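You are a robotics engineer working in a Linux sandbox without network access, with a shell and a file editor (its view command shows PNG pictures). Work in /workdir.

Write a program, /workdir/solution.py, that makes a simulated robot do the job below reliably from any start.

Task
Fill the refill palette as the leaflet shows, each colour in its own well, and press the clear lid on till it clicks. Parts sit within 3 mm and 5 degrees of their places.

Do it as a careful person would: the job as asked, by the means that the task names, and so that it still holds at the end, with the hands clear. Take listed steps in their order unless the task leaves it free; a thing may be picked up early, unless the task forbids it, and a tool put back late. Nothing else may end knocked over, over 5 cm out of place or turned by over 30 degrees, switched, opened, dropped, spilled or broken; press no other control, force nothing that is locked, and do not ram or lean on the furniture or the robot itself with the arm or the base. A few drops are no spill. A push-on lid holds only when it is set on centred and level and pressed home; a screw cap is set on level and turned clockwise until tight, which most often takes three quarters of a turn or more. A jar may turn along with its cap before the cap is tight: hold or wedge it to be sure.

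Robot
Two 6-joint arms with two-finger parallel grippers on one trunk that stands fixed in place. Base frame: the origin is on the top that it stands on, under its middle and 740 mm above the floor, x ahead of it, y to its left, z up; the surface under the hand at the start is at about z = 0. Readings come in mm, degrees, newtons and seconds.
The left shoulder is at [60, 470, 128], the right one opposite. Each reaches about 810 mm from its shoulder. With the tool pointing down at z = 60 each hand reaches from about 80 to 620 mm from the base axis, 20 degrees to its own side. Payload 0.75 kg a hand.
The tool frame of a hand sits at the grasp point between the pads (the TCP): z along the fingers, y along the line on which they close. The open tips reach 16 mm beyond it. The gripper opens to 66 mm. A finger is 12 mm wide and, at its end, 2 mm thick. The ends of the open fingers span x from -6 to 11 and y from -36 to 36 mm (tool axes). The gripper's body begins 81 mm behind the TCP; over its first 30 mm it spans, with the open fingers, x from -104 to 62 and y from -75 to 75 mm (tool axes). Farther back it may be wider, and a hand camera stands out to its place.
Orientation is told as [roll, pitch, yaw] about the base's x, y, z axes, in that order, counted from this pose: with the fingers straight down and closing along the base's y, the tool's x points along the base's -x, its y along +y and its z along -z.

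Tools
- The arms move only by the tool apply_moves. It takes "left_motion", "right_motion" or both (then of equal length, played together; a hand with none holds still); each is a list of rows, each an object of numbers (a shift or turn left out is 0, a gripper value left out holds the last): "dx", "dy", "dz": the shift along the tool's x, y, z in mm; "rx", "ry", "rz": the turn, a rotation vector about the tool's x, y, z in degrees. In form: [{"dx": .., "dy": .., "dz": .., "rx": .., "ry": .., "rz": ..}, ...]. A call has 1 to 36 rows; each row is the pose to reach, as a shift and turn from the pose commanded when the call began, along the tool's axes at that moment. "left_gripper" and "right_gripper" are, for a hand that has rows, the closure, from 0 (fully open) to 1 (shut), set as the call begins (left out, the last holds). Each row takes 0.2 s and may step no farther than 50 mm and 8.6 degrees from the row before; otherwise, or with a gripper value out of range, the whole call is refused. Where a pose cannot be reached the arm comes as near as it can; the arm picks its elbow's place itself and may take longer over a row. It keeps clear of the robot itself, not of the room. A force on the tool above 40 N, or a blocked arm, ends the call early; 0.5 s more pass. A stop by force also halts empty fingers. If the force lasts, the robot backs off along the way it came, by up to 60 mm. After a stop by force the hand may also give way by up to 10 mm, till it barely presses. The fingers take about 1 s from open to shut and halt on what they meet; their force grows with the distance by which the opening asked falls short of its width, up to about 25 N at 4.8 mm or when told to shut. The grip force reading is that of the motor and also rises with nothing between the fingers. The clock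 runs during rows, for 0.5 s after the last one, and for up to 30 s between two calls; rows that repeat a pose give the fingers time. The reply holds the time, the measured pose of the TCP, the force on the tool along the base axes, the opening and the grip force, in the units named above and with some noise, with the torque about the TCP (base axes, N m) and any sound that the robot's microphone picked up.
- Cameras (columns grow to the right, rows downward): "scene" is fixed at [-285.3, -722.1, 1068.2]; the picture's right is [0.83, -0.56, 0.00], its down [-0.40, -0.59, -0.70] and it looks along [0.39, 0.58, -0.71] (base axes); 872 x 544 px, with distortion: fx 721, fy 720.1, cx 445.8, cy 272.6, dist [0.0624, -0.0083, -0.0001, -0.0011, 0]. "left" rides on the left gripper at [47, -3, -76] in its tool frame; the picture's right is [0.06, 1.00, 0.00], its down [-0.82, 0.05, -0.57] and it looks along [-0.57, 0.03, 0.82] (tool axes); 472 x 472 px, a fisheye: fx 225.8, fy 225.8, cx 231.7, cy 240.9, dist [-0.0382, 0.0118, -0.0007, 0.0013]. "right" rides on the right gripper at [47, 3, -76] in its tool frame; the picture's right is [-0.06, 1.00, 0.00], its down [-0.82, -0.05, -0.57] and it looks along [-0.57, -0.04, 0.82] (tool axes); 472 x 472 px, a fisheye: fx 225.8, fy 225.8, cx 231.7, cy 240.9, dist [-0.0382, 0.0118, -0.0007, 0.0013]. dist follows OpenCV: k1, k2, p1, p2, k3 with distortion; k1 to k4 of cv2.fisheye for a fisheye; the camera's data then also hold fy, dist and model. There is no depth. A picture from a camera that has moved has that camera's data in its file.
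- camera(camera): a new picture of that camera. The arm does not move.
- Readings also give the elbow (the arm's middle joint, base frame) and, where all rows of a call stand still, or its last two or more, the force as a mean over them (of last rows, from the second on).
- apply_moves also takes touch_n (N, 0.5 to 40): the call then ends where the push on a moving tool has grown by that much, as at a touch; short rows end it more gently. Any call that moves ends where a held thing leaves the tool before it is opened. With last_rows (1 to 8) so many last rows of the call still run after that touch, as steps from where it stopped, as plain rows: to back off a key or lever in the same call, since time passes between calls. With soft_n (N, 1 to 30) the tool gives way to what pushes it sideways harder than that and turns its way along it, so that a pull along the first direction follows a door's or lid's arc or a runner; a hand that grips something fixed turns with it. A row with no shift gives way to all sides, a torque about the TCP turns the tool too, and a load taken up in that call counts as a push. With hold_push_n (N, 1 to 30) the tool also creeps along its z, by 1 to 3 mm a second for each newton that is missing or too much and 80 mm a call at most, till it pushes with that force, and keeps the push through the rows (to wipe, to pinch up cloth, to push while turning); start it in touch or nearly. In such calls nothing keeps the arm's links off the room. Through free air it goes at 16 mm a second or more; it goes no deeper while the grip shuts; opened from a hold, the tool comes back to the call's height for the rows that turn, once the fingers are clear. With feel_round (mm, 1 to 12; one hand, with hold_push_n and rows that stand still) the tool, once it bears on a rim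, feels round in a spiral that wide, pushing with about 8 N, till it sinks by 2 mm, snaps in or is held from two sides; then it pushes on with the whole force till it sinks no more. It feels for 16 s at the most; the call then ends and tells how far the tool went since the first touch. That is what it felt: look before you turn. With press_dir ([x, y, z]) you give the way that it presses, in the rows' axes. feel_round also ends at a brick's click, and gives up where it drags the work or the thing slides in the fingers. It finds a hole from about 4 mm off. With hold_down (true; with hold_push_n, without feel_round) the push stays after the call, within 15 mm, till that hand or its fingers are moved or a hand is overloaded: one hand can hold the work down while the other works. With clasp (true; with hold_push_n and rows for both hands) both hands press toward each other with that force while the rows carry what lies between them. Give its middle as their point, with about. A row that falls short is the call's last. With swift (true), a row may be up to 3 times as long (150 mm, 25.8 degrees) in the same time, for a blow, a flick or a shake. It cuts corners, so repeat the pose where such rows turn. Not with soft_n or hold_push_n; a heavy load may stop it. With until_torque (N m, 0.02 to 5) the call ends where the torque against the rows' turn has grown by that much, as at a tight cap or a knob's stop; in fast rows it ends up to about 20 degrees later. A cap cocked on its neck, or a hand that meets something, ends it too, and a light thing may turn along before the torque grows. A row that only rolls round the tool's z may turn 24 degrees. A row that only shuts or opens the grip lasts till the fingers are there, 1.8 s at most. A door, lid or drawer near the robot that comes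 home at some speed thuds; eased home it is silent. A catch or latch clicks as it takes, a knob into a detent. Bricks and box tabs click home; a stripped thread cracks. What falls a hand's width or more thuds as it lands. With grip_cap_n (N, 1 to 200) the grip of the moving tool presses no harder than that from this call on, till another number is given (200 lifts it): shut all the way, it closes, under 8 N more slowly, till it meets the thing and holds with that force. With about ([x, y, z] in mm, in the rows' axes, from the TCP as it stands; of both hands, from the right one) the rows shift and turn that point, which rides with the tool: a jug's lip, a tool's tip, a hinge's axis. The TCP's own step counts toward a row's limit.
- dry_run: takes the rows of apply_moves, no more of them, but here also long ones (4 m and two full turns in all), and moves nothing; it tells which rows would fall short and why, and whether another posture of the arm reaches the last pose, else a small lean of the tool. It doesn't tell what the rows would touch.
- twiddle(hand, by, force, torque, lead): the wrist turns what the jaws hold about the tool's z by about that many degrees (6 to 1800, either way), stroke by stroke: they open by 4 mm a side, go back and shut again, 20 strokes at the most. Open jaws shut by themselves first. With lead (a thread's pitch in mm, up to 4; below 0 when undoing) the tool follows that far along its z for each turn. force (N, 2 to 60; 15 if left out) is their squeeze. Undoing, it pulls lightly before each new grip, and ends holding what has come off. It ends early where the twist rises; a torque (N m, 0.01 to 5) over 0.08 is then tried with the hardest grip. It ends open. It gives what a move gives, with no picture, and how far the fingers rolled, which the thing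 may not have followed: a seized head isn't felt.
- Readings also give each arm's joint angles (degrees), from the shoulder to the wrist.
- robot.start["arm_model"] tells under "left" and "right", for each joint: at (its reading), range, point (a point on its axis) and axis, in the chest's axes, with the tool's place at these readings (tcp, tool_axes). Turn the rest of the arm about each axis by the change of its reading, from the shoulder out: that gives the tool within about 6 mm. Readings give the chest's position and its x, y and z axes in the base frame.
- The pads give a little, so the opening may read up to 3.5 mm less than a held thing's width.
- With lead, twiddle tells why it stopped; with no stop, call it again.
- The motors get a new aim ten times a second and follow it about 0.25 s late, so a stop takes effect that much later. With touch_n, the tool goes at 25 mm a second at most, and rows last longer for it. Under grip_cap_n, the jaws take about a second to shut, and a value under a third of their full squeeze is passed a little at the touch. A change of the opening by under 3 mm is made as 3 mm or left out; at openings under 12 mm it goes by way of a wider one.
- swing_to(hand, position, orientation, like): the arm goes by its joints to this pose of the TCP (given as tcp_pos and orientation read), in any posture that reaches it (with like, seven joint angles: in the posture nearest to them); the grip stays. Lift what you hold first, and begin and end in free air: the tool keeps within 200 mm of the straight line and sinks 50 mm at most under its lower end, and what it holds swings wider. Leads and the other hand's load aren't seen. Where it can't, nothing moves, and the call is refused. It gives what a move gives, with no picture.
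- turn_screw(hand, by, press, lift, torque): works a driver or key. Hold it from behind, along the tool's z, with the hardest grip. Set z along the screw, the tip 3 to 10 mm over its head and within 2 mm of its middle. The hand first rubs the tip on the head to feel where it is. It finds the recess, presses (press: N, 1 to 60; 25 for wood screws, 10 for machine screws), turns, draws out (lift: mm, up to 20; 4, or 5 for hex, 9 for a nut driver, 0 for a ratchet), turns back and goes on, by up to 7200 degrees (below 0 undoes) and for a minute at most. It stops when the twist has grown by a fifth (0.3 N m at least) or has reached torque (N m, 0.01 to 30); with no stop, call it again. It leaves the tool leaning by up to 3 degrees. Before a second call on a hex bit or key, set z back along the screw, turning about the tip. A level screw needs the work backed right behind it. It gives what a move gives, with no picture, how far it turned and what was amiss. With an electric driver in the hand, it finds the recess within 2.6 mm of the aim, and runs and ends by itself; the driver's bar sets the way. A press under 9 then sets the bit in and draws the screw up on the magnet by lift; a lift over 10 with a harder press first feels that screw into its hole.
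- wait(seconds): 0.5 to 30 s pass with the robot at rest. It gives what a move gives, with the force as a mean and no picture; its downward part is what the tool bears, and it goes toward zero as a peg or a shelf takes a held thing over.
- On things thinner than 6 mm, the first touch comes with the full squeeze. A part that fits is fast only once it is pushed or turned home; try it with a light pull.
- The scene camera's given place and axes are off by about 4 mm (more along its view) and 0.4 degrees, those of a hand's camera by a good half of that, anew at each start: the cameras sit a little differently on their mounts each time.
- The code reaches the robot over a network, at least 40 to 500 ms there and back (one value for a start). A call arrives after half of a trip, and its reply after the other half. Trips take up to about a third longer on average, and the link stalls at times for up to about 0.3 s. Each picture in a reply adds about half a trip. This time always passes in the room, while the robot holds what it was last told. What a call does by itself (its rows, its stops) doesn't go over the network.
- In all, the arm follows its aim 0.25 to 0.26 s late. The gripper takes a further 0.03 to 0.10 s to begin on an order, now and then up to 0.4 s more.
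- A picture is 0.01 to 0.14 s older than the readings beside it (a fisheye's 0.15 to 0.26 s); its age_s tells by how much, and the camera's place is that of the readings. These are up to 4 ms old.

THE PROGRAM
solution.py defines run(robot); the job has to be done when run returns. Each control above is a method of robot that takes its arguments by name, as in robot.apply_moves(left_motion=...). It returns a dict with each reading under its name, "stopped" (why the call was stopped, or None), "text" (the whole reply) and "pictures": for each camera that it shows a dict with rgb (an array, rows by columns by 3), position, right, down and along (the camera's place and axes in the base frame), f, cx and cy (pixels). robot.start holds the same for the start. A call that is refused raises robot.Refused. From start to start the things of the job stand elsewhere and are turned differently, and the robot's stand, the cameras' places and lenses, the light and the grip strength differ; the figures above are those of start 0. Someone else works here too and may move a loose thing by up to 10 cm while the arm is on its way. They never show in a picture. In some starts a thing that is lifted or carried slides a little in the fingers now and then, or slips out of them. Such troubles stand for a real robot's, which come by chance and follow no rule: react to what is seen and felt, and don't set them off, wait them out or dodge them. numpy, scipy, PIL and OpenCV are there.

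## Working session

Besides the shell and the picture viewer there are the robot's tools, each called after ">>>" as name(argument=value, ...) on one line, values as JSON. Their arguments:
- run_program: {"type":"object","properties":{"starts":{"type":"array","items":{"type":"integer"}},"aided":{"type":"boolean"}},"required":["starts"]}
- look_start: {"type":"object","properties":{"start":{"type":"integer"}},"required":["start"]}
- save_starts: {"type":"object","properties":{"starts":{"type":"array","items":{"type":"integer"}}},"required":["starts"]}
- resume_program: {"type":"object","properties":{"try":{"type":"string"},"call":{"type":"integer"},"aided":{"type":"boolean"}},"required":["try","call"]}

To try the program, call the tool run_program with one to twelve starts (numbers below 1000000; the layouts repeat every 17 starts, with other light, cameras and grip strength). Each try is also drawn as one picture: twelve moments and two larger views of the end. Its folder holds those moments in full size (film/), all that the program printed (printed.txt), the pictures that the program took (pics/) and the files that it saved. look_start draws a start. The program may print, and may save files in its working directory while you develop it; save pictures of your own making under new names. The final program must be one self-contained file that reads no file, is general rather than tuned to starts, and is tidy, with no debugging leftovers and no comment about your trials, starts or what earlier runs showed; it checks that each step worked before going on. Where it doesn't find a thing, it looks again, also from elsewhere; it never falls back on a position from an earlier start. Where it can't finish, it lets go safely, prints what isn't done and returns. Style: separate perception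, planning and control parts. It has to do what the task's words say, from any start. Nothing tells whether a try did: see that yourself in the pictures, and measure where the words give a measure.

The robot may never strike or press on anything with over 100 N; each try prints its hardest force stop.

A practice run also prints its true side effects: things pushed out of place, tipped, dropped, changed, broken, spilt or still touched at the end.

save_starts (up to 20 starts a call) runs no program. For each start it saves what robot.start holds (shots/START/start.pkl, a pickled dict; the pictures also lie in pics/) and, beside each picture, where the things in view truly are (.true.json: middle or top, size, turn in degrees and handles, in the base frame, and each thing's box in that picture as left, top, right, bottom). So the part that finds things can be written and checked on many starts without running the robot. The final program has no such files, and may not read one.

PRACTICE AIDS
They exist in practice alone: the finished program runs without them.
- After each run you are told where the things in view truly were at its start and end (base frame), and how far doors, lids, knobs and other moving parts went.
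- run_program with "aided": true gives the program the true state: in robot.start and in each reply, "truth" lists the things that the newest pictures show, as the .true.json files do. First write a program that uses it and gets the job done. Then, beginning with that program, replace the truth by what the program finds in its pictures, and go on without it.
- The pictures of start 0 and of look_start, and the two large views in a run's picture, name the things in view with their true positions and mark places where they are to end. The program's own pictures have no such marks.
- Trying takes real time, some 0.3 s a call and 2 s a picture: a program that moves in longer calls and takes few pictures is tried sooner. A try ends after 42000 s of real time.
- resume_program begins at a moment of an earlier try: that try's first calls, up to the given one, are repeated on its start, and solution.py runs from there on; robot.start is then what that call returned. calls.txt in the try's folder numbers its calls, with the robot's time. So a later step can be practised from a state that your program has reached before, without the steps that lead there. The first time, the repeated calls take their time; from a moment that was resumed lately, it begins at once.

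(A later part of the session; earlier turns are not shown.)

```bash
cd /workdir; cat src/p3*
```

```text
# ======================================================================================
# Perception: finding and measuring the things
# ======================================================================================

# Standard deviations of a pose (shifts, then turns) before a picture is fitted.
ANYHOW = (30.0, 30.0, 15.0, 5.0, 5.0, 10.0)
ON_TABLE = (15.0, 15.0, 3.0, 0.5, 0.5, 10.0)
LYING = (6.0, 6.0, 6.0, 0.5, 0.5, 8.0)
IN_HAND = (2.0, 2.0, 6.0, 1.0, 1.0, 2.0)
AT_REST = (5.0, 5.0, 1.0, 0.2, 0.2, 3.0)
SLIDE = np.array([0.6, 0.6, 3.0])            # of a part in the fingers, sideways and down

WOOD = ((1.0, 1.0, 1.0),)
PRINT_HAZE = np.array([0.19, 0.21, 0.23])    # what the leaflet's drawing of the lid adds to the colours
PRINT_STRENGTH = 0.56


def about(centre, radius):
    return (centre[0] - radius, centre[0] + radius), (centre[1] - radius, centre[1] + radius)


def stencil(half, yaw, step, margin=0.0, is_round=False):
    """A thing's footprint, grown by the margin, as a kernel for a map with this step."""
    reach = int(np.ceil((np.hypot(*half) + 12.0) / step))
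    x, y = np.meshgrid(*[np.arange(-reach, reach + 1) * step] * 2)
    along, across = np.abs(np.stack([x, y], axis=-1) @ turn((0.0, 0.0, yaw))[:2, :2]).transpose(2, 0, 1)
    outside = np.hypot(x, y) - half[0] if is_round else np.maximum(along - half[0], across - half[1])
    return np.clip((margin - outside) / step + 0.5, 0.0, 1.0).astype(np.float32)


def covered_mean(values, seen, kernel):
    """Mean of the values in view under the kernel, and the share of it that is in view."""
    kernel = kernel / kernel.sum()
    share = cv2.filter2D(seen, -1, kernel, borderType=cv2.BORDER_CONSTANT)
    return cv2.filter2D(values * seen, -1, kernel, borderType=cv2.BORDER_CONSTANT) / np.maximum(share, 1e-3), share


def best_matches(like, seen, points, half, yaws, border, count, is_round=False):
    """Places where a footprint is like the thing and its border is not: (score, x, y, yaw), best first."""
    step = points[0, 1, 0] - points[0, 0, 0]
    like, seen = like.astype(np.float32), seen.astype(np.float32)
    scores = []
    for yaw in yaws:
        inside, inside_share = covered_mean(like, seen, stencil(half, yaw, step, -1.0, is_round))
        ring = stencil(half, yaw, step, border, is_round) - stencil(half, yaw, step, 1.0, is_round)
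        around, around_share = covered_mean(like, seen, ring)
        scores.append((inside - around) * np.clip(np.minimum(inside_share, around_share) / 0.5, 0.0, 1.0) ** 2)
    best, best_yaw = np.max(scores, axis=0), np.argmax(scores, axis=0)
    matches = []
    for _ in range(count):
        index = np.unravel_index(np.argmax(best), best.shape)
        if best[index] <= 0:
            break
        matches.append((float(best[index]), points[index][0], points[index][1], yaws[best_yaw[index]]))
        best[np.linalg.norm(points - points[index], axis=-1) < max(min(half), 12.0)] = 0.0
    return matches


def likeness(view, colours, references, shade=0.55):
    """From 0 to 1, how like one of the references each colour is; shade counts less than glare."""
    def features(values):
        level = values.mean(axis=-1, keepdims=True)
        return tint_of(values + 0.01 + 0.05 * level), np.log(level[..., 0] + 0.05)

    tint, level = features(colours)
    scores = []
    for reference in references:
        own_tint, own_level = features(np.minimum(reference, view.brightest))
        tint_miss = np.linalg.norm(tint - own_tint, axis=-1) / (0.045 + 0.2 * np.linalg.norm(own_tint))
        level_miss = (level - own_level) / np.where(level < own_level, shade, 0.2)
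        scores.append(np.exp(-0.5 * (tint_miss ** 2 + level_miss ** 2)))
    return np.max(scores, axis=0)


def bare_table(view, area):
    """Points of the table, and how far each is from anything that isn't bare wood in this view."""
    step = 3.0
    points = grid(*area, 0.0, step)
    colours, seen = view.colours(points)
    bare = cv2.medianBlur(np.uint8(seen & (likeness(view, colours, WOOD, shade=1.0) > 0.1)), 3)
    return points, step * cv2.distanceTransform(np.pad(bare, 1), cv2.DIST_L2, 3)[1:-1, 1:-1]


def track_palette(view, guess, contents, spread):
    return fit_edges(view, lambda eye: palette_edges(eye, *contents), guess, spread, (5, 3, 2, 2), levelled(guess, 0.0))


def home_in_on_palette(view, guess, contents, spread):
    """Fits of the palette, either way round, from a rough guess."""
    rough = fit_edges(view, insert_edges, guess, spread, (20, 14, 9, 6, 4)).pose
    return [track_palette(view, rough @ flat_pose(0.0, 0.0, 0.0, half_turn), contents, spread) for half_turn in (0, 180)]


def best_palette(fits):
    return max((fit for fit in fits if fit.support > 0.52 and fit.count > 70), key=lambda fit: fit.count, default=None)


def search_palette(view, area, contents, spread):
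    """The palette anywhere in the area; None if nothing there fits. An end of it may be hidden."""
    points = grid(*area, PALETTE_HEIGHT - 3.0, 3.0)
    colours, seen = view.colours(points)
    darkness = np.clip((0.6 - colours[..., 0]) / 0.25, 0.0, 1.0)
    guesses = [flat_pose(x, y, 0.0, yaw) @ pose((along, 0.0, 0.0))
               for score, x, y, yaw in best_matches(darkness, seen, points, INSERT_HALF, np.arange(0, 180, 4), 11.0, 2)
               for along in (0.0, -30.0, 30.0) if score > 0.15]
    return best_palette(fit for guess in guesses for fit in home_in_on_palette(view, guess, contents, spread))


def follow_palette(view, last, contents):
    """The palette where it last lay, or else nearby; None if it doesn't show."""
    fits = [track_palette(view, last, contents, AT_REST)]
    if fits[0].support < 0.65:
        spread = np.maximum(AT_REST, (15.0, 15.0, 0.0, 0.0, 0.0, 8.0))
        found = search_palette(view, about(last[:3, 3], 230.0), contents, spread)
        fits += home_in_on_palette(view, last, contents, spread) + ([] if found is None else [found])
    return best_palette(fits)


def face_colours(view, shape, placed):
    x, y = np.meshgrid(*(np.linspace(-0.55, 0.55, 7) * half for half in shape.face))
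    colours, seen = view.colours(apply(placed, np.stack([x, y, np.full_like(x, shape.height)], axis=-1)))
    return colours[seen]


def track_part(view, kind, guess, spread, reaches=(6, 4, 3, 2, 2)):
    """The part near the guessed pose; None unless its outline, and a refill's colour, show there."""
    if kind.shape is LID:
        fit = fit_edges(view, lambda eye: lid_edges(), guess, spread, reaches)
        return fit if fit.support > 0.35 and fit.count > 80 else None
    fit = fit_edges(view, lambda eye: face_edges(eye, kind), guess, spread, reaches)
    colours = face_colours(view, kind.shape, fit.pose)
    if len(colours) < 10 or likeness(view, colours, kind.colours, shade=1.5).mean() < 0.25:
        return None
    return fit if fit.support > 0.45 and fit.count >= 12 else None


def standing_out(colours):
    """From 0 to 1, how much each colour of a map differs from the usual one around it."""
    usual = cv2.medianBlur(np.uint8(np.clip(100 * colours, 0, 255)), 37) / 100
    return np.clip(np.linalg.norm(colours - usual, axis=-1) / (0.25 * np.linalg.norm(usual, axis=-1) + 0.02), 0.0, 1.0)


def part_matches(view, kind, area, floor, count):
    """Places where the part's top, or the lid's knob, might lie by its colour: (score, pose), best first."""
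    shape = kind.shape
    points = grid(*area, floor + shape.height - shape.face_depth / 3, 1.5)
    colours, seen = view.colours(points)
    like = likeness(view, colours, kind.colours) * (standing_out(colours) if shape is LID else 1.0)
    is_round = shape in (ROUND_PAN, LID)
    yaws = np.zeros(1) if is_round else np.arange(0.0, shape.period, 10.0)
    matches = best_matches(like, seen, points, shape.face, yaws, 7.0, count, is_round)
    return [(score, flat_pose(x, y, floor, yaw)) for score, x, y, yaw in matches if score > 0.12]


def lid_about_knob(view, placed):
    """The pose turned so that most of the lid's rim shows."""
    def showing(turned):
        return sum(find_edges(view, edges.moved(turned), 2.5)[3].sum() for edges in lid_edges())

    return max((placed @ flat_pose(0.0, 0.0, 0.0, yaw) for yaw in range(0, 180, 2)), key=showing)


def shows_whole(shape, fit):
    """Whether a long thing's ends show, so that the fit can't have slid along it."""
    if shape is LID:
        return fit.count > 130 and np.sort(np.maximum(fit.shares[:4], fit.shares[4:]))[1] > 0.4
    return shape.period != 180.0 or min(fit.shares[:2]) > 0.25


def search_part(view, kind, area, floor, allowed, least=0.0):
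    """The part anywhere in the area, lying at about this height; None unless it shows more plainly than least."""
    best = None
    for score, guess in part_matches(view, kind, area, floor, 5):
        if score > least and allowed(guess):
            guess = lid_about_knob(view, guess) if kind.shape is LID else guess
            fit = track_part(view, kind, guess, LYING, (5, 4, 3, 2, 2) if view.lens.fisheye else (2, 2))
            if fit is not None and shows_whole(kind.shape, fit) and score * fit.whole > least:
                least, best = score * fit.whole, fit
    return best


def at_height(view, shape, placed, z):
    """The pose, slid along the line of sight to this height."""
    ray = apply(placed, (0.0, 0.0, LID_LINE_HEIGHT if shape is LID else shape.height)) - view.eye
    return pose(ray * (z - placed[2, 3]) / ray[2]) @ placed


def track_held(view, kind, expected):
    """The part in the fingers, which may have slid down in them; None if it doesn't show."""
    fits = (track_part(view, kind, raised(expected, -slide), IN_HAND, (6, 4, 2, 2))
            for slide in np.arange(0.0, kind.shape.grip_depth, 3.5))
    best = max((fit for fit in fits if fit is not None and shows_whole(kind.shape, fit)),
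               key=lambda fit: fit.count, default=None)
    return best or search_part(view, kind, about(expected[:3, 3], 45.0), expected[2, 3],
                               lambda guess: is_near(guess, expected, 25.0, 360.0))


def height_after_slide(view, shape, seen, expected):
    """Only the lid is large enough to show its distance. A refill is put where it has had to slide the least."""
    if shape is LID:
        return seen[2, 3]
    level = at_height(view, shape, seen, expected[2, 3])
    shift = pose_change(level, expected)[:3] / SLIDE
    rate = pose_change(at_height(view, shape, level, level[2, 3] + 1.0), level)[:3] / SLIDE
    return expected[2, 3] - shift @ rate / (rate @ rate)


def stands_on_wood(view, shape, placed):
    around = box_edges((0.0, 0.0, 0.0), np.add(shape.half, 7.0), None, 3.0, 0.0)
    colours, seen = view.colours(apply(placed, np.vstack([side.points for side in around])))
    return np.sum(seen & (likeness(view, colours, WOOD, shade=1.5) > 0.1)) > 0.4 * seen.sum()


def crossing(sights, shape):
    """Where the part stands, from the (eye, pose) of two views: where their lines of sight to its top meet."""
    eyes = np.array([eye for eye, _ in sights])
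    rays = unit(np.array([apply(placed, (0.0, 0.0, shape.height)) for _, placed in sights]) - eyes)
    across = np.eye(3) - rays[:, :, None] * rays[:, None, :]
    top = np.linalg.solve(across.sum(axis=0), np.einsum("nij,nj->i", across, eyes))
    rotation = sights[-1][1][:3, :3]
    return pose(top - rotation[:, 2] * shape.height, rotation)


def resting_pose(view, shape, seen, first_eye, first, floor_known):
    """Where the part lies, from this view and a first one, whose height was that of the likely floor."""
    if shape is LID:
        return levelled(seen, seen[2, 3])
    floor = first[2, 3]
    rise = crossing([(first_eye, first), (view.eye, seen)], shape)[2, 3] - floor
    height = max(0.0, floor + (rise / 4 if floor_known and rise < 7.5 else rise))
    return levelled(at_height(view, shape, seen, height), height)


def shows_at(view, kind, placed):
    fit = track_part(view, kind, placed, LYING)
    return fit is not None and is_near(at_height(view, kind.shape, fit.pose, placed[2, 3]), placed, 2.5, 5.0)


def search_leaflet(view, area):
    """The leaflet with its lower edge anywhere in the area, facing the robot; None if it doesn't show."""
    step = 10.0
    feet = grid(*area, 0.0, step).reshape(-1, 1, 3)
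    inside, outside = (np.vstack([side.points[::2] for side in leaflet_edges(margin)]) for margin in (-step, step))
    best_score, best = 0.0, None
    for yaw in range(-126, -53, 3):
        facing = pose(rotation=turn((0.0, 0.0, yaw)) @ turn((LEAFLET_SLOPE, 0.0, 0.0)))
        (paper, seen), (beyond, seen_too) = (view.colours(feet + apply(facing, ring)) for ring in (inside, outside))
        scores = np.sum(np.clip(paper[..., 2] - beyond[..., 2], -0.2, 0.2) * seen * seen_too, axis=1)
        if scores.max() > best_score:
            best_score, best = scores.max(), pose(feet[np.argmax(scores), 0]) @ facing
    if best is None:
        return None
    fit = fit_edges(view, lambda eye: leaflet_edges(), best, (10.0, 5.0, 10.0, 1.0, 3.0, 1.0), (10, 7, 4, 3, 2))
    return fit if fit.support > 0.45 and fit.count > 20 else None


def read_leaflet(view, leaflet):
    """Which refill the view from above shows in each well; None if it isn't clear."""
    frame = box_edges((0.0, 0.0, 0.0), np.multiply(PALETTE_HALF, DIAGRAM_SCALE), PRINT_END, 4.0, 4.0)
    fit = fit_edges(view, lambda eye: frame, leaflet @ pose(DIAGRAM_CENTRE), (6.0, 6.0, 6.0, 1.0, 1.0, 2.0), (9, 6, 4, 2))
    margin = box_edges((0.0, 0.0, 0.0), np.multiply(PALETTE_HALF, DIAGRAM_SCALE) + 6.0, None, 4.0, 0.0)
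    paper, seen = view.colours(apply(fit.pose, np.vstack([side.points for side in margin])))
    if fit.support < 0.6 or seen.mean() < 0.6:
        return None
    light = np.median(paper[seen].mean(axis=1))
    misses = np.full((len(WELLS), len(REFILLS)), 9.0)
    for row, well in enumerate(WELLS):
        spots = grid(*about((well.x, well.y), 0.5 * well.shape.face[1]), 0.0, 1.0)
        colours, seen = view.colours(apply(fit.pose, spots * DIAGRAM_SCALE))
        if seen.mean() < 0.4:
            return None
        printed = np.median(colours[seen], axis=0) / light
        for column, kind in enumerate(REFILLS):
            if kind.shape is well.shape:
                misses[row, column] = np.linalg.norm(printed - PRINT_HAZE - PRINT_STRENGTH * np.array(kind.colours[0]))
    rows, columns = linear_sum_assignment(misses)
    if misses[rows, columns].max() > 0.22 or np.any(columns != misses.argmin(axis=1)):
        return None
    return [REFILLS[column] for column in columns]
```

```bash
cd /workdir; cat src/p4* src/p5*
```

```text
# ======================================================================================
# Planning: the arm's kinematics
# ======================================================================================

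DRIVEN_JOINTS = [0, 1, 3, 4, 5, 6]
SWIVEL, SHOULDER, ELBOW, FOREARM, WRIST, ROLL = range(6)
EASY_POSTURE = np.array([0.0, 20.0, 50.0, 0.0, 110.0, 0.0])


class Chain:
    """One arm as its joint readings describe it."""

    def __init__(self, start, hand):
        model = start["arm_model"][hand]
        chest = pose(start["chest position"], nearest_rotation(start["chest axes"]))
        self.zero = np.array(model["at"])[DRIVEN_JOINTS]
        self.limits = np.array(model["range"])[DRIVEN_JOINTS]
        self.axes = unit(np.array(model["axis"])[DRIVEN_JOINTS]) @ chest[:3, :3].T
        self.points = apply(chest, np.array(model["point"])[DRIVEN_JOINTS])
        self.tool = chest @ pose(model["tcp"], nearest_rotation(model["tool_axes"]))
        self.yaw_rates = np.round(self.jacobian(EASY_POSTURE)[5])
        self.length = np.linalg.norm(np.diff(self.points[[SHOULDER, ELBOW, WRIST]], axis=0), axis=1).sum()
        self.wrist = apply(invert(self.tool), self.points[WRIST])

    def _links(self, joints):
        frames = [np.eye(4)]
        for axis, point, angle in zip(self.axes, self.points, joints - self.zero):
            rotation = turn(axis * angle)
            frames.append(frames[-1] @ pose(point - rotation @ point, rotation))
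        return np.array(frames[1:])

    def forward(self, joints):
        return self._links(joints)[-1] @ self.tool

    def pivots(self, joints):
        """The axes of the joints and a point on each."""
        links = self._links(joints)
        return (np.einsum("nij,nj->ni", links[:, :3, :3], self.axes),
                np.einsum("nij,nj->ni", links[:, :3, :3], self.points) + links[:, :3, 3])

    def jacobian(self, joints, point=None):
        """Shift of a point of the tool (the TCP if none is given) and turn, for a degree of each joint."""
        axes, points = self.pivots(joints)
        point = self.forward(joints)[:3, 3] if point is None else point
        return np.vstack([np.radians(np.cross(axes, point - points)).T, axes.T])

    def bearing(self, point):
        return float(np.degrees(np.arctan2(point[1] - self.points[SWIVEL, 1], point[0] - self.points[SWIVEL, 0])))

    def _posture_towards(self, goal):
        joints = EASY_POSTURE.copy()
        swivel = self.bearing(goal[:3, 3]) - self.bearing(self.forward(joints)[:3, 3])
        joints[SWIVEL] = wrap(swivel) * self.yaw_rates[SWIVEL]
        joints[ROLL] = wrap(yaw_of(goal) - yaw_of(self.forward(joints))) * self.yaw_rates[ROLL]
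        return joints

    def inverse(self, goal, near=None):
        joints = self._posture_towards(goal) if near is None else np.array(near, float)
        for _ in range(30):
            step = np.linalg.lstsq(self.jacobian(joints), pose_change(goal, self.forward(joints)), rcond=1e-6)[0]
            joints += step / max(1.0, np.abs(step).max() / 25.0)
            if np.abs(step).max() < 1e-3:
                break
        return joints

    def room(self, goal):
        """How far this pose is from a joint's limit (degrees) or the arm's full stretch (mm); below 0 if beyond."""
        slack = self.length - np.linalg.norm(apply(goal, self.wrist) - self.points[SHOULDER])
        if slack < 0:
            return slack
        joints = self.inverse(goal)
        if np.abs(pose_change(goal, self.forward(joints))).max() > 0.1:
            return -1.0
        return min(slack, np.min([joints - self.limits[:, 0], self.limits[:, 1] - joints]))


class Calibration:
    """Where the hand truly is: the offsets of the joint readings, fitted to views of the palette."""
    SPREAD = np.array([3.0, 0.5, 0.5, 3.0, 2.0, 4.0, 2.0])      # of the six offsets and the lift
    NOISE = np.array([0.3, 0.3, 0.3, 0.1, 0.1, 0.1])
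    ANCHOR_DOUBT = np.array([8.0, 8.0, 1.5])

    def __init__(self, chain):
        self.chain = chain
        self.offsets, self.lift = np.zeros(6), 0.0
        self.sightings = []

    def tool(self, joints):
        return raised(self.chain.forward(joints + self.offsets), self.lift)

    def joints(self, goal, near=None):
        seed = None if near is None else near + self.offsets
        return self.chain.inverse(raised(goal, -self.lift), seed) - self.offsets

    def add(self, joints, fit, anchor):
        """Take in a view of the palette, which the other cameras put at the anchor. Gives the palette's pose."""
        in_tool = invert(self.tool(joints)) @ fit.pose
        self.sightings.append((joints, in_tool, np.hypot(fit.doubt, self.NOISE)))
        start = np.r_[self.offsets, self.lift]
        best = least_squares(self._misses, start, args=(anchor,), loss="cauchy", f_scale=2.0, x_scale=self.SPREAD).x
        self.offsets, self.lift = best[:6], best[6]
        return levelled(self.tool(joints) @ in_tool, 0.0)

    def _misses(self, values, anchor):
        """The palette lies flat on the table in every view, and in most it lies where it lay in the last."""
        misses, last = [values / self.SPREAD], anchor
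        for index, (joints, in_tool, doubt) in enumerate(self.sightings):
            palette = raised(self.chain.forward(joints + values[:6]), values[6]) @ in_tool
            flat = levelled(palette, 0.0)
            misses.append((to_vector(invert(flat) @ palette) / doubt)[2:5])
            misses.append(to_vector(invert(last) @ flat)[[0, 1, 5]] / (doubt[[0, 1, 5]] if index else self.ANCHOR_DOUBT))
            last = flat
        return np.concatenate(misses)
# ======================================================================================
# Planning: what lies where, and how the hand gets at it
# ======================================================================================

APPROACH_GAP = 5.0         # between each open finger and the part
RELEASE_GAP = 3.0
CAMERA_OFFSET = 47.0       # from the fingers to the hand's camera, along the tool's x
LOOK_HEIGHT = 45.0         # of the fingertips over their place on the part
LOOKOUT_HEIGHT = 128.0
CARRY_HEIGHT = 38.0        # of a carried part's underside
PASSING_HEIGHT = 55.0      # of empty fingertips on a long way
LEAST_ROOM = 7.0
HAND_BODY = (((-21.0, 0.0, -81.0), (83.0, 28.0)), ((0.0, 0.0, -81.0), (28.0, 75.0)))    # middles and half sizes
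LEAFLET_GAP = 12.0
TRUNK_GAP = 30.0           # between the hand's outline and the trunk's axis
HAND_CORE = (22.0, 60.0)   # half sizes of the part of the hand that must stay ...
BASE_GAP = 118.0           # ... this far from the axis of the arm's own base
BASE_RADIUS = 185.0        # within which the tool passes over that base, at the lookouts' height
TURNING_RADIUS = 175.0     # from the trunk's axis, beyond which the hand can turn any way


@dataclass(eq=False)
class Part:
    kind: Kind
    well: Well = None
    pose: np.ndarray = None     # where it was last seen
    seat: np.ndarray = None     # in the palette's frame, once it sits in its well
    blocked: tuple = ()         # yaws of the tool at which the fingers didn't get down beside it


@dataclass
class Load:
    """A part in the fingers."""
    part: Part
    held: np.ndarray            # in the tool's frame
    origin: np.ndarray          # where it was taken from

    @property
    def base(self):
        """The middle of its underside, in the tool's frame."""
        return self.held[:3, 3]


class Scene:
    """Where the things were last seen."""

    def __init__(self):
        self.refills = [Part(kind) for kind in REFILLS]
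        self.lid = Part(CLEAR_LID, LID_WELL)
        self.palette = self.leaflet = None

    def contents(self, but=None):
        """The palette's empty wells, and the kinds and poses of what sits in the others."""
        seated = [part for part in self.refills if part.seat is not None]
        taken = [part.well for part in seated] + [but]
        return [well for well in WELLS if well not in taken], [(part.kind, part.seat) for part in seated]

    def on_palette(self, placed):
        return self.palette is not None and footprint_distance(self.palette, PALETTE_HALF, placed[:3, 3]) < 0

    def on_lid(self, placed):
        return self.lid.pose is not None and footprint_distance(self.lid.pose, LID.half, placed[:3, 3]) < 0

    def at_knob(self, placed):
        return self.lid.pose is not None and footprint_distance(self.lid.pose, LID.face, placed[:3, 3]) < 12.0

    def behind_leaflet(self, placed):
        if self.leaflet is None:
            return False
        across, _, ahead = apply(invert(self.leaflet), placed[:3, 3])
        return ahead < 0 and abs(across) < LEAFLET_HALF[0] + 40.0

    def in_the_open(self, placed):
        return not (self.on_palette(placed) or self.on_lid(placed) or self.behind_leaflet(placed))

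    def taken(self, placed, but):
        return any(footprint_distance(other.pose, other.kind.shape.half, placed[:3, 3]) < 0
                   for other in self.refills if other is not but and other.pose is not None)

    def obstacles(self, but):
        """What stands on the table: (pose, half sizes, whether it is round, height of its top)."""
        found = [] if self.palette is None else [(self.palette, PALETTE_HALF, False, PALETTE_HEIGHT)]
        for part in self.refills + [self.lid]:
            placed, shape = part.pose if part.seat is None else self.palette @ part.seat, part.kind.shape
            if part is not but and placed is not None:
                found.append((placed, shape.half, not shape.period, placed[2, 3] + shape.height))
        return found

    def leaflet_gap(self, tool):
        """How far the hand's body stays in front of the leaflet."""
        if self.leaflet is None:
            return np.inf
        return min(apply(invert(self.leaflet) @ tool, box_corners(*box))[:, 2].min() for box in HAND_BODY)

    def in_free_air(self, tool):
        """The pose, drawn back from the trunk and the leaflet till the hand can turn any way."""
        outward = tool[:3, 3] * (1, 1, 0)
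        tool = pose(unit(outward) * max(0.0, TURNING_RADIUS - np.linalg.norm(outward))) @ tool
        gap = min(self.leaflet_gap(tool @ flat_pose(0.0, 0.0, 0.0, yaw)) for yaw in range(0, 360, 15))
        if gap > LEAFLET_GAP:
            return tool
        away = self.leaflet[:3, 2] * (1, 1, 0)
        return pose(away / (away @ away) * (LEAFLET_GAP - gap)) @ tool


def footprint_distance(placed, half, points, is_round=False):
    """How far the nearest of the points lies outside a thing's footprint; below 0 if inside."""
    local = apply(invert(levelled(placed, 0.0)), np.atleast_2d(points))[:, :2]
    if is_round:
        return np.linalg.norm(local, axis=1).min() - half[0]
    outside = np.abs(local) - half
    return np.min(np.linalg.norm(np.maximum(outside, 0.0), axis=1) + np.minimum(outside.max(axis=1), 0.0))


def finger_gap(tool, opening, obstacles):
    feet = apply(tool, [[x, side * (opening / 2 + y), FINGERTIP[2]]
                        for x in (-6.0, 2.5, 11.0) for y in (0.0, 5.0) for side in (-1, 1)])
    return min((footprint_distance(placed, half, feet, is_round)
                for placed, half, is_round, top in obstacles if top > feet[:, 2].mean() + 1.0), default=np.inf)


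def trunk_gap(tool):
    return min(footprint_distance(tool @ pose(middle), half, (0.0, 0.0, 0.0)) for middle, half in HAND_BODY)


def base_gap(arm, tool):
    return min(footprint_distance(tool @ pose((0.0, 0.0, z)), HAND_CORE, arm.chain.points[SHOULDER]) for z in (-60.0, -190.0))


def well_pose(well):
    """Of a part that sits in the well, in the palette's frame."""
    return pose((well.x, well.y, PALETTE_HEIGHT - well.shape.seat_depth))


def turns_alike(shape):
    return [flat_pose(0.0, 0.0, 0.0, yaw) for yaw in np.arange(0.0, 360.0, shape.period or 20.0)]


def holds(shape):
    """Poses of the part in the tool's frame, the best first: the hand leans only where it has to."""
    if shape is LID:
        ways = [(yaw, pitch) for yaw in (90, 0) for pitch in (0, 15, -15, 30, -30)]
    else:
        ways = [(0, pitch) for pitch in (0, 15, -15)]
    between_pads = pose(FINGERTIP - (0.0, 0.0, shape.grip_depth / 2))
    to_underside = pose((0.0, 0.0, shape.grip_depth / 2 - shape.height))
    return [between_pads @ pose(rotation=turn((0, pitch, 0)) @ TOOL_DOWN @ turn((0, 0, yaw))) @ to_underside
            for yaw, pitch in ways]


def look_pose(grasp):
    """From here the camera looks straight down on what the fingers will grasp, or nearly so beside the trunk."""
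    tool = raised(down_pose(*grasp[:3, 3], yaw_of(grasp)) @ pose((-CAMERA_OFFSET, 0.0, 0.0)), LOOK_HEIGHT)
    outward = unit(tool[:3, 3] * (1, 1, 0))
    return pose(outward * np.clip(TRUNK_GAP + 20.0 - trunk_gap(tool), 0.0, 25.0)) @ tool


def merit(arm, scene, part, tools, finger_room):
    """How well the arm can take up these poses, the first with its fingers beside the part; None if it can't."""
    from_body = min(min(trunk_gap(tool) - TRUNK_GAP, base_gap(arm, tool) - BASE_GAP) for tool in tools) - arm.caution
    if from_body < 0 or min(scene.leaflet_gap(tool) for tool in tools) < LEAFLET_GAP:
        return None
    room = min(arm.chain.room(tool) for tool in tools) - arm.caution
    if room < LEAST_ROOM:
        return None
    gap = finger_gap(tools[0], part.kind.shape.grip_width + 2 * finger_room, scene.obstacles(part))
    turning = abs(wrap(yaw_of(tools[0]) - yaw_of(arm.tool)))
    return min(room, 25.0) / 10 + min(from_body, 35.0) / 10 + min(gap, 5.0) - turning / 120


def best_of(options):
    """The best of some (merit, option), leaving out those with no merit; None if none is left."""
    return max((each for each in options if each[0] is not None), key=lambda each: each[0], default=(None, None))[1]


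def plan_grasp(arm, scene, part, placed, held):
    """The part's pose, turned to the look-alike that is best for taking it in this hold; None if out of reach."""
    options = []
    for turned in turns_alike(part.kind.shape):
        tool = placed @ turned @ invert(held)
        score = merit(arm, scene, part, [tool, raised(tool, CARRY_HEIGHT), look_pose(tool)], APPROACH_GAP)
        if score is not None:
            score -= 8.0 * sum(abs(wrap(yaw_of(tool) - yaw, 180.0)) < 35.0 for yaw in part.blocked)
        options.append((score, placed @ turned))
    return best_of(options)


def plan_placing(arm, scene, part, held):
    """The part's pose in the palette's frame, turned so that the hand has room and its camera overlooks the palette."""
    options = []
    for turned in turns_alike(part.kind.shape):
        seat = well_pose(part.well) @ turned
        tool = scene.palette @ seat @ invert(held)
        score = merit(arm, scene, part, [tool, raised(tool, CARRY_HEIGHT)], RELEASE_GAP)
        if score is not None:
            score += 2.5 * tool[:3, 0] @ scene.palette[:3, :3] @ unit(seat[:3, 3] * (-1, -1, 0))
        options.append((score, seat))
    return best_of(options)


def plan_taking(arms, scene, part):
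    """An arm, a hold and the part's pose for it: if possible such that the part can be put in place with them."""
    second_best = None
    for held in holds(part.kind.shape):
        for arm in arms:
            placed = plan_grasp(arm, scene, part, part.pose, held)
            if placed is not None and plan_placing(arm, scene, part, held) is not None:
                return arm, held, placed
            if placed is not None and second_best is None:
                second_best = arm, held, placed
    return second_best


def plan_handover(giver, taker, scene, load, table):
    """A pose for the load on the bare table, in reach of both arms; None if there is none."""
    (points, bare), shape = table, load.part.kind.shape
    step = points[0, 1, 0] - points[0, 0, 0]
    options = []
    for yaw in np.arange(0.0, 360.0, 30.0):
        footprint = np.uint8(stencil(shape.half, yaw, step, 0.0, not shape.period) > 0.5)
        around = cv2.erode(bare, footprint, borderValue=0.0)[::5, ::5]
        for (x, y, _), margin in zip(points[::5, ::5][around > 14.0], around[around > 14.0]):
            options.append((min(margin, 30.0) + min(np.hypot(x, y), TURNING_RADIUS) / 4 - abs(y) / 10, x, y, yaw))
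    for _, x, y, yaw in sorted(options, reverse=True)[:150]:
        spot = flat_pose(x, y, 0.0, yaw)
        tool = spot @ invert(load.held)
        if (merit(giver, scene, load.part, [tool, raised(tool, CARRY_HEIGHT)], RELEASE_GAP) is not None
                and plan_grasp(taker, scene, load.part, spot, holds(shape)[0]) is not None):
            return spot
    return None


def within_reach(arm, tool):
    """The pose, drawn towards the arm's shoulder as far as it takes."""
    inward = unit((arm.chain.points[SHOULDER] - tool[:3, 3]) * (1, 1, 0))
    for _ in range(20):
        if arm.chain.room(tool) >= LEAST_ROOM:
            break
        tool = pose(10.0 * inward) @ tool
    return tool


def view_from_above(arm, scene, part):
    """A pose that shows the part from straight above, with the hand turned no more than it has to be."""
    position = (part.pose @ invert(holds(part.kind.shape)[0]))[:3, 3]
    tools = [look_pose(down_pose(*position, yaw_of(arm.tool) + change)) for change in sorted(range(-150, 181, 30), key=abs)]
    return next((tool for tool in tools if merit(arm, scene, part, [tool], 0.0) is not None), within_reach(arm, tools[0]))


def parked(arm):
    return down_pose(*(arm.chain.points[SHOULDER, :2] + (270.0, 0.0)), 225.0, 0.0)


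def lookout_over(arm, scene, point, yaw):
    return within_reach(arm, scene.in_free_air(down_pose(*point[:2], LOOKOUT_HEIGHT, yaw)))


def lookouts(arm, scene):
    """Poses from which the arm's camera overlooks its half of the work area."""
    side = np.sign(arm.chain.points[SHOULDER, 1])
    return [lookout_over(arm, scene, (x, side * y), side * yaw)
            for x, y, yaw in ((200, 170, 0), (320, 220, 0), (320, 20, 0), (180, 0, 0), (210, 330, 0), (260, 200, -90))]


def palette_views(arm, scene):
    """Poses that show the palette from several sides and distances."""
    bearing = arm.chain.bearing(scene.palette[:3, 3])
    views = []
    for yaw, height, back in ((0, 110, 0), (80, 75, 30), (-80, 90, 50), (-20, 70, 80)):
        position = scene.palette[:3, 3] - turn((0.0, 0.0, bearing)) @ (back, 0.0, 0.0)
        tool = down_pose(*position[:2], height, bearing + yaw) @ pose((-35.0, 0.0, 0.0))
        views.append(within_reach(arm, scene.in_free_air(tool)))
    return views


def reading_views(arm, scene):
    """Poses that show the leaflet, close up if it is known where it stands."""
    side = np.sign(arm.chain.points[SHOULDER, 1])
    target = np.array([340.0, 0.0, 60.0]) if scene.leaflet is None else apply(scene.leaflet, DIAGRAM_CENTRE)
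    rotations = [turn((0.0, 0.0, -side * yaw)) @ turn((0.0, -pitch, 0.0)) @ TOOL_DOWN for yaw, pitch in ((10, 35), (25, 25))]
    views = [pose(target - rotation[:, 2] * distance, rotation) for rotation, distance in zip(rotations, (110.0, 135.0))]
    return [tool for tool in views if arm.chain.room(tool) >= LEAST_ROOM and scene.leaflet_gap(tool) > LEAFLET_GAP]


def route(arm, scene, goal, load):
    """Poses that lead the tool, with its load if it has one, over everything to the goal."""
    start, lowest = arm.tool, FINGERTIP if load is None else load.base
    radius = max(45.0, 0.0 if load is None else np.hypot(*load.part.kind.shape.half) + 10.0)

    def above(tool, height):
        return raised(tool, max(0.0, height - apply(tool, lowest)[2]))

    long_way = not is_near(start, goal, 70.0, 25.0)
    stops = [above(tool, PASSING_HEIGHT if long_way and load is None else CARRY_HEIGHT) for tool in (start, goal)]
    if long_way:
        stops[1:1] = [scene.in_free_air(tool) for tool in stops]
    line = np.vstack([np.linspace(first[:3, 3], last[:3, 3], 20) for first, last in zip(stops, stops[1:])])
    tops = [top for placed, half, _, top in scene.obstacles(None if load is None else load.part)
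            if footprint_distance(placed, half, line) < radius]
    stops = [above(tool, max(tops, default=0.0) + 12.0) for tool in stops]
    if long_way and np.linalg.norm((line - arm.chain.points[SHOULDER])[:, :2], axis=1).min() < BASE_RADIUS:
        stops = [raised(tool, max(0.0, LOOKOUT_HEIGHT - tool[2, 3])) for tool in stops]
    kept = [goal]
    for tool in reversed(stops):
        if min(np.linalg.norm(pose_change(tool, other)) for other in (kept[0], start)) > 4.0:
            kept.insert(0, tool)
    return kept
```

```bash
cd /workdir; cat src/p6*
```

```text
# ======================================================================================
# Control
# ======================================================================================

ROW_KEYS = ("dx", "dy", "dz", "rx", "ry", "rz")
MOST_ROWS = 36
FRICTION_BAND = np.array([0.2, 0.8, 0.38, 0.2, 0.24, 0.2])   # how far a joint's aim must lead to move it
STIFFNESS = np.array([80.0, 500.0, 425.0, 19.0, 70.0, 19.5])  # N m a radian


class Setback(Exception):
    """A step didn't work, and may be tried again."""


class Arm:
    """One arm. Goals are true poses of the tool; the soft joints are led so that they come to rest there."""

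    def __init__(self, robot, hand):
        self.robot, self.hand = robot, hand
        self.chain = Chain(robot.start, hand)
        self.calibration = Calibration(self.chain)
        self.trim = {1: np.zeros(6), -1: np.zeros(6)}
        self.tables, self.clicked = [], False
        self.caution = 0.0       # added to the planner's margins after the arm has fallen short
        self._read(robot.start)
        self.mount = invert(self.read_pose) @ told_place(robot.start["pictures"][hand])
        self.aim = self.joints + self._rest_lead(self.joints)

    @property
    def tool(self):
        return self.calibration.tool(self.joints)

    def height_of(self, point):
        return apply(self.tool, point)[2]

    def _read(self, reply):
        def reading(name):
            return np.array(reply[f"{self.hand}_{name}"])

        rotation = Rotation.from_euler("xyz", reading("orientation"), degrees=True).as_matrix() @ TOOL_DOWN
        self.read_pose = pose(reading("tcp_pos"), rotation)
        self.joints = self.chain.inverse(self.read_pose, reading("joint angles")[DRIVEN_JOINTS])
        self.opening = float(reading("opening"))
        self.clicked |= any(sound in str(reply.get("heard")) for sound in ("snap", "click"))

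    def _sag(self, joints):
        points = self.chain.pivots(joints)[1]
        outward = unit((points[WRIST] - points[SHOULDER]) * (1, 1, 0))
        elbow, wrist = (points[[ELBOW, WRIST]] - points[SHOULDER]) @ outward
        return np.array([0.0, -0.0011 * (elbow + 1.7 * wrist), -0.0017 * (wrist - elbow), 0.0, 0.0, 0.0])

    def _rest_lead(self, joints):
        """The lead of the aim at which no joint creeps."""
        return self._sag(joints) + (self.trim[1] + self.trim[-1]) / 2

    def _push_lead(self, joints, directions):
        """The lead that moves the joints with a direction and leaves the others at rest."""
        up, down = self._sag(joints) + self.trim[1] + FRICTION_BAND, self._sag(joints) + self.trim[-1] - FRICTION_BAND
        return np.where(directions > 0, up, np.where(directions < 0, down, (up + down) / 2))

    def _follow(self, aims, opening=None):
        """Play a list of aims for the joints, one in each row; long steps are divided."""
        options = {} if opening is None else {f"{self.hand}_gripper": 1 - opening / FULL_OPENING}
        steps = []
        for before, aim in zip([self.aim] + aims, aims):
            change = pose_change(self.chain.forward(aim), self.chain.forward(before))
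            count = int(max(np.linalg.norm(change[:3]) / 45.0, np.linalg.norm(change[3:]) / 8.0)) + 1
            steps += list(np.linspace(before, aim, count + 1)[1:])
        for first in range(0, len(steps), MOST_ROWS):
            origin = invert(self.chain.forward(self.aim))
            part = steps[first:first + MOST_ROWS]
            rows = [dict(zip(ROW_KEYS, to_vector(origin @ self.chain.forward(aim)).tolist())) for aim in part]
            reply = self.robot.apply_moves(**{f"{self.hand}_motion": rows}, **options)
            self._read(reply)
            self.aim = part[-1]
            if "out of reach" in reply["text"]:
                self.aim, self.caution = self.joints, self.caution + 5.0
                raise Setback(f"the {self.hand} arm can't get there")
            if reply["stopped"]:
                self.aim = self.joints
                raise Setback(f"the {self.hand} arm stopped: {reply['stopped']}")

    def take_up(self):
        """Rise a little by an absolute command, so that the aim is known again."""
        joints = self.calibration.joints(raised(self.tool, 6.0), self.joints)
        aim = joints + self._rest_lead(joints)
        command = self.chain.forward(aim)
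        orientation = Rotation.from_matrix(command[:3, :3] @ TOOL_DOWN).as_euler("xyz", degrees=True)
        self._read(self.robot.swing_to(hand=self.hand, position=command[:3, 3].tolist(),
                                       orientation=orientation.tolist(), like=np.insert(joints, 2, 0.0).tolist()))
        self.aim = aim

    def _straight(self, first, goal, step):
        """Joint angles along a straight line, with a soft start and end."""
        last = self.calibration.joints(goal)
        start = self.calibration.tool(first)
        spin = (last - first) @ self.chain.yaw_rates
        spin += wrap(yaw_of(goal) - yaw_of(start) - spin)
        lean = turn_vector(turn((0.0, 0.0, -spin)) @ goal[:3, :3] @ start[:3, :3].T)
        shift = goal[:3, 3] - start[:3, 3]
        count = int(np.ceil(np.pi / 2 * max(np.linalg.norm(shift) / step, np.hypot(spin, np.linalg.norm(lean)) / 7.5, 1)))
        path = [first]
        for share in (1 - np.cos(np.pi * np.arange(1, count + 1) / count)) / 2:
            rotation = turn((0.0, 0.0, spin * share)) @ turn(lean * share) @ start[:3, :3]
            path.append(self.calibration.joints(pose(start[:3, 3] + shift * share, rotation), path[-1]))
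        return path[1:]

    def travel(self, *goals, step=35.0, opening=None):
        path = [self.joints]
        for goal in goals:
            path += self._straight(path[-1], goal, step)
        aims = [joints + self._push_lead(joints, np.sign(joints - before)) for before, joints in zip(path, path[1:])]
        self._follow(aims + [aims[-1], path[-1] + self._rest_lead(path[-1])], opening)
        if not is_near(self.tool, goals[-1], 20.0, 8.0):
            raise Setback(f"the {self.hand} arm fell short")

    def _nudge(self, target, directions, learn=True):
        """Move only the joints with a direction to the target, and learn how much lead that takes."""
        ends = np.where(directions != 0, target, self.joints)
        self._follow([ends + self._push_lead(ends, directions)] * 2 + [ends + self._rest_lead(ends)])
        if learn:
            short = 0.4 * np.clip(target - self.joints, -FRICTION_BAND, FRICTION_BAND)
            for direction, trim in self.trim.items():
                trim[:] = np.clip(trim + short * (directions == direction), -FRICTION_BAND / 2, FRICTION_BAND / 2)

    def settle(self, goal, point, play, twist, above):
        """Come to rest so that, when the shoulder alone lowers the tool, this point of it meets its goal.

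        play (mm) and twist (degrees) are the errors allowed; above is the height at which to wait.
        """
        target = self.calibration.joints(goal, self.joints)
        slope = self.chain.jacobian(target + self.calibration.offsets, apply(goal, point))
        target[SHOULDER] += above / slope[2, SHOULDER]
        on_arrival = slope - np.outer(slope[:, SHOULDER], slope[2]) / slope[2, SHOULDER]
        allowed = np.array([play, play, above / 2, 1.2, 1.2, twist])
        effect = np.vstack([on_arrival[:2], slope[2], on_arrival[3:]]) / allowed[:, None]
        for tries in range(16):
            miss = target - self.joints
            error = effect @ miss
            if max(np.hypot(*error[:2]), np.abs(error[2:]).max()) < 1 + tries / 16:
                return
            blame = np.linalg.norm(effect, axis=0) * np.abs(miss)
            self._nudge(target, np.sign(miss) * (blame >= min(0.45, blame.max())), learn=tries > 0)
        raise Setback(f"the {self.hand} arm doesn't come to rest where it should")

    def sink(self, point, height, within):
        """Lower a point of the tool by the shoulder alone, till it is at the height or held up. Gives its lowest."""
        directions, extra, lowest = np.eye(6)[SHOULDER], 0.0, self.height_of(point)
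        while lowest > height + within and extra < 2.0:
            drop = min(self.height_of(point) - height, 9.0) + extra
            rate = self.chain.jacobian(self.joints, apply(self.read_pose, point))[2, SHOULDER]
            self._nudge(self.joints - directions * drop / rate, -directions * np.sign(rate), False)
            extra = extra + 1.1 if self.height_of(point) > lowest - 0.4 else 0.0
            lowest = min(lowest, self.height_of(point))
        return lowest

    def press(self, forces):
        """Push straight down with each force in turn, till one after a click."""
        start = self.joints
        lead = np.degrees(-np.degrees(self.chain.jacobian(start)[2]) / 1000 / STIFFNESS)
        try:
            for force in forces:
                last = self.clicked
                self._follow([start + self._push_lead(start, np.sign(lead) * (force * np.abs(lead) > 0.05))
                              + force * lead] * 3)
                if last:
                    break
        except Setback:
            self.take_up()
        self._follow([self.joints + self._rest_lead(self.joints)] * 2)

    def grip(self, opening):
        self._follow([self.aim] * (3 if opening else 6), opening)

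    def find_camera(self):
        mount = find_mount(self._picture(), self.mount, self.opening)
        self.mount = self.mount if mount is None else mount
        return mount is not None

    def _picture(self):
        return self.robot.camera(camera=self.hand)["pictures"][self.hand]

    def look(self):
        return View(self._picture(), self.tool @ self.mount, self.tables, self.mount, self.opening)
```

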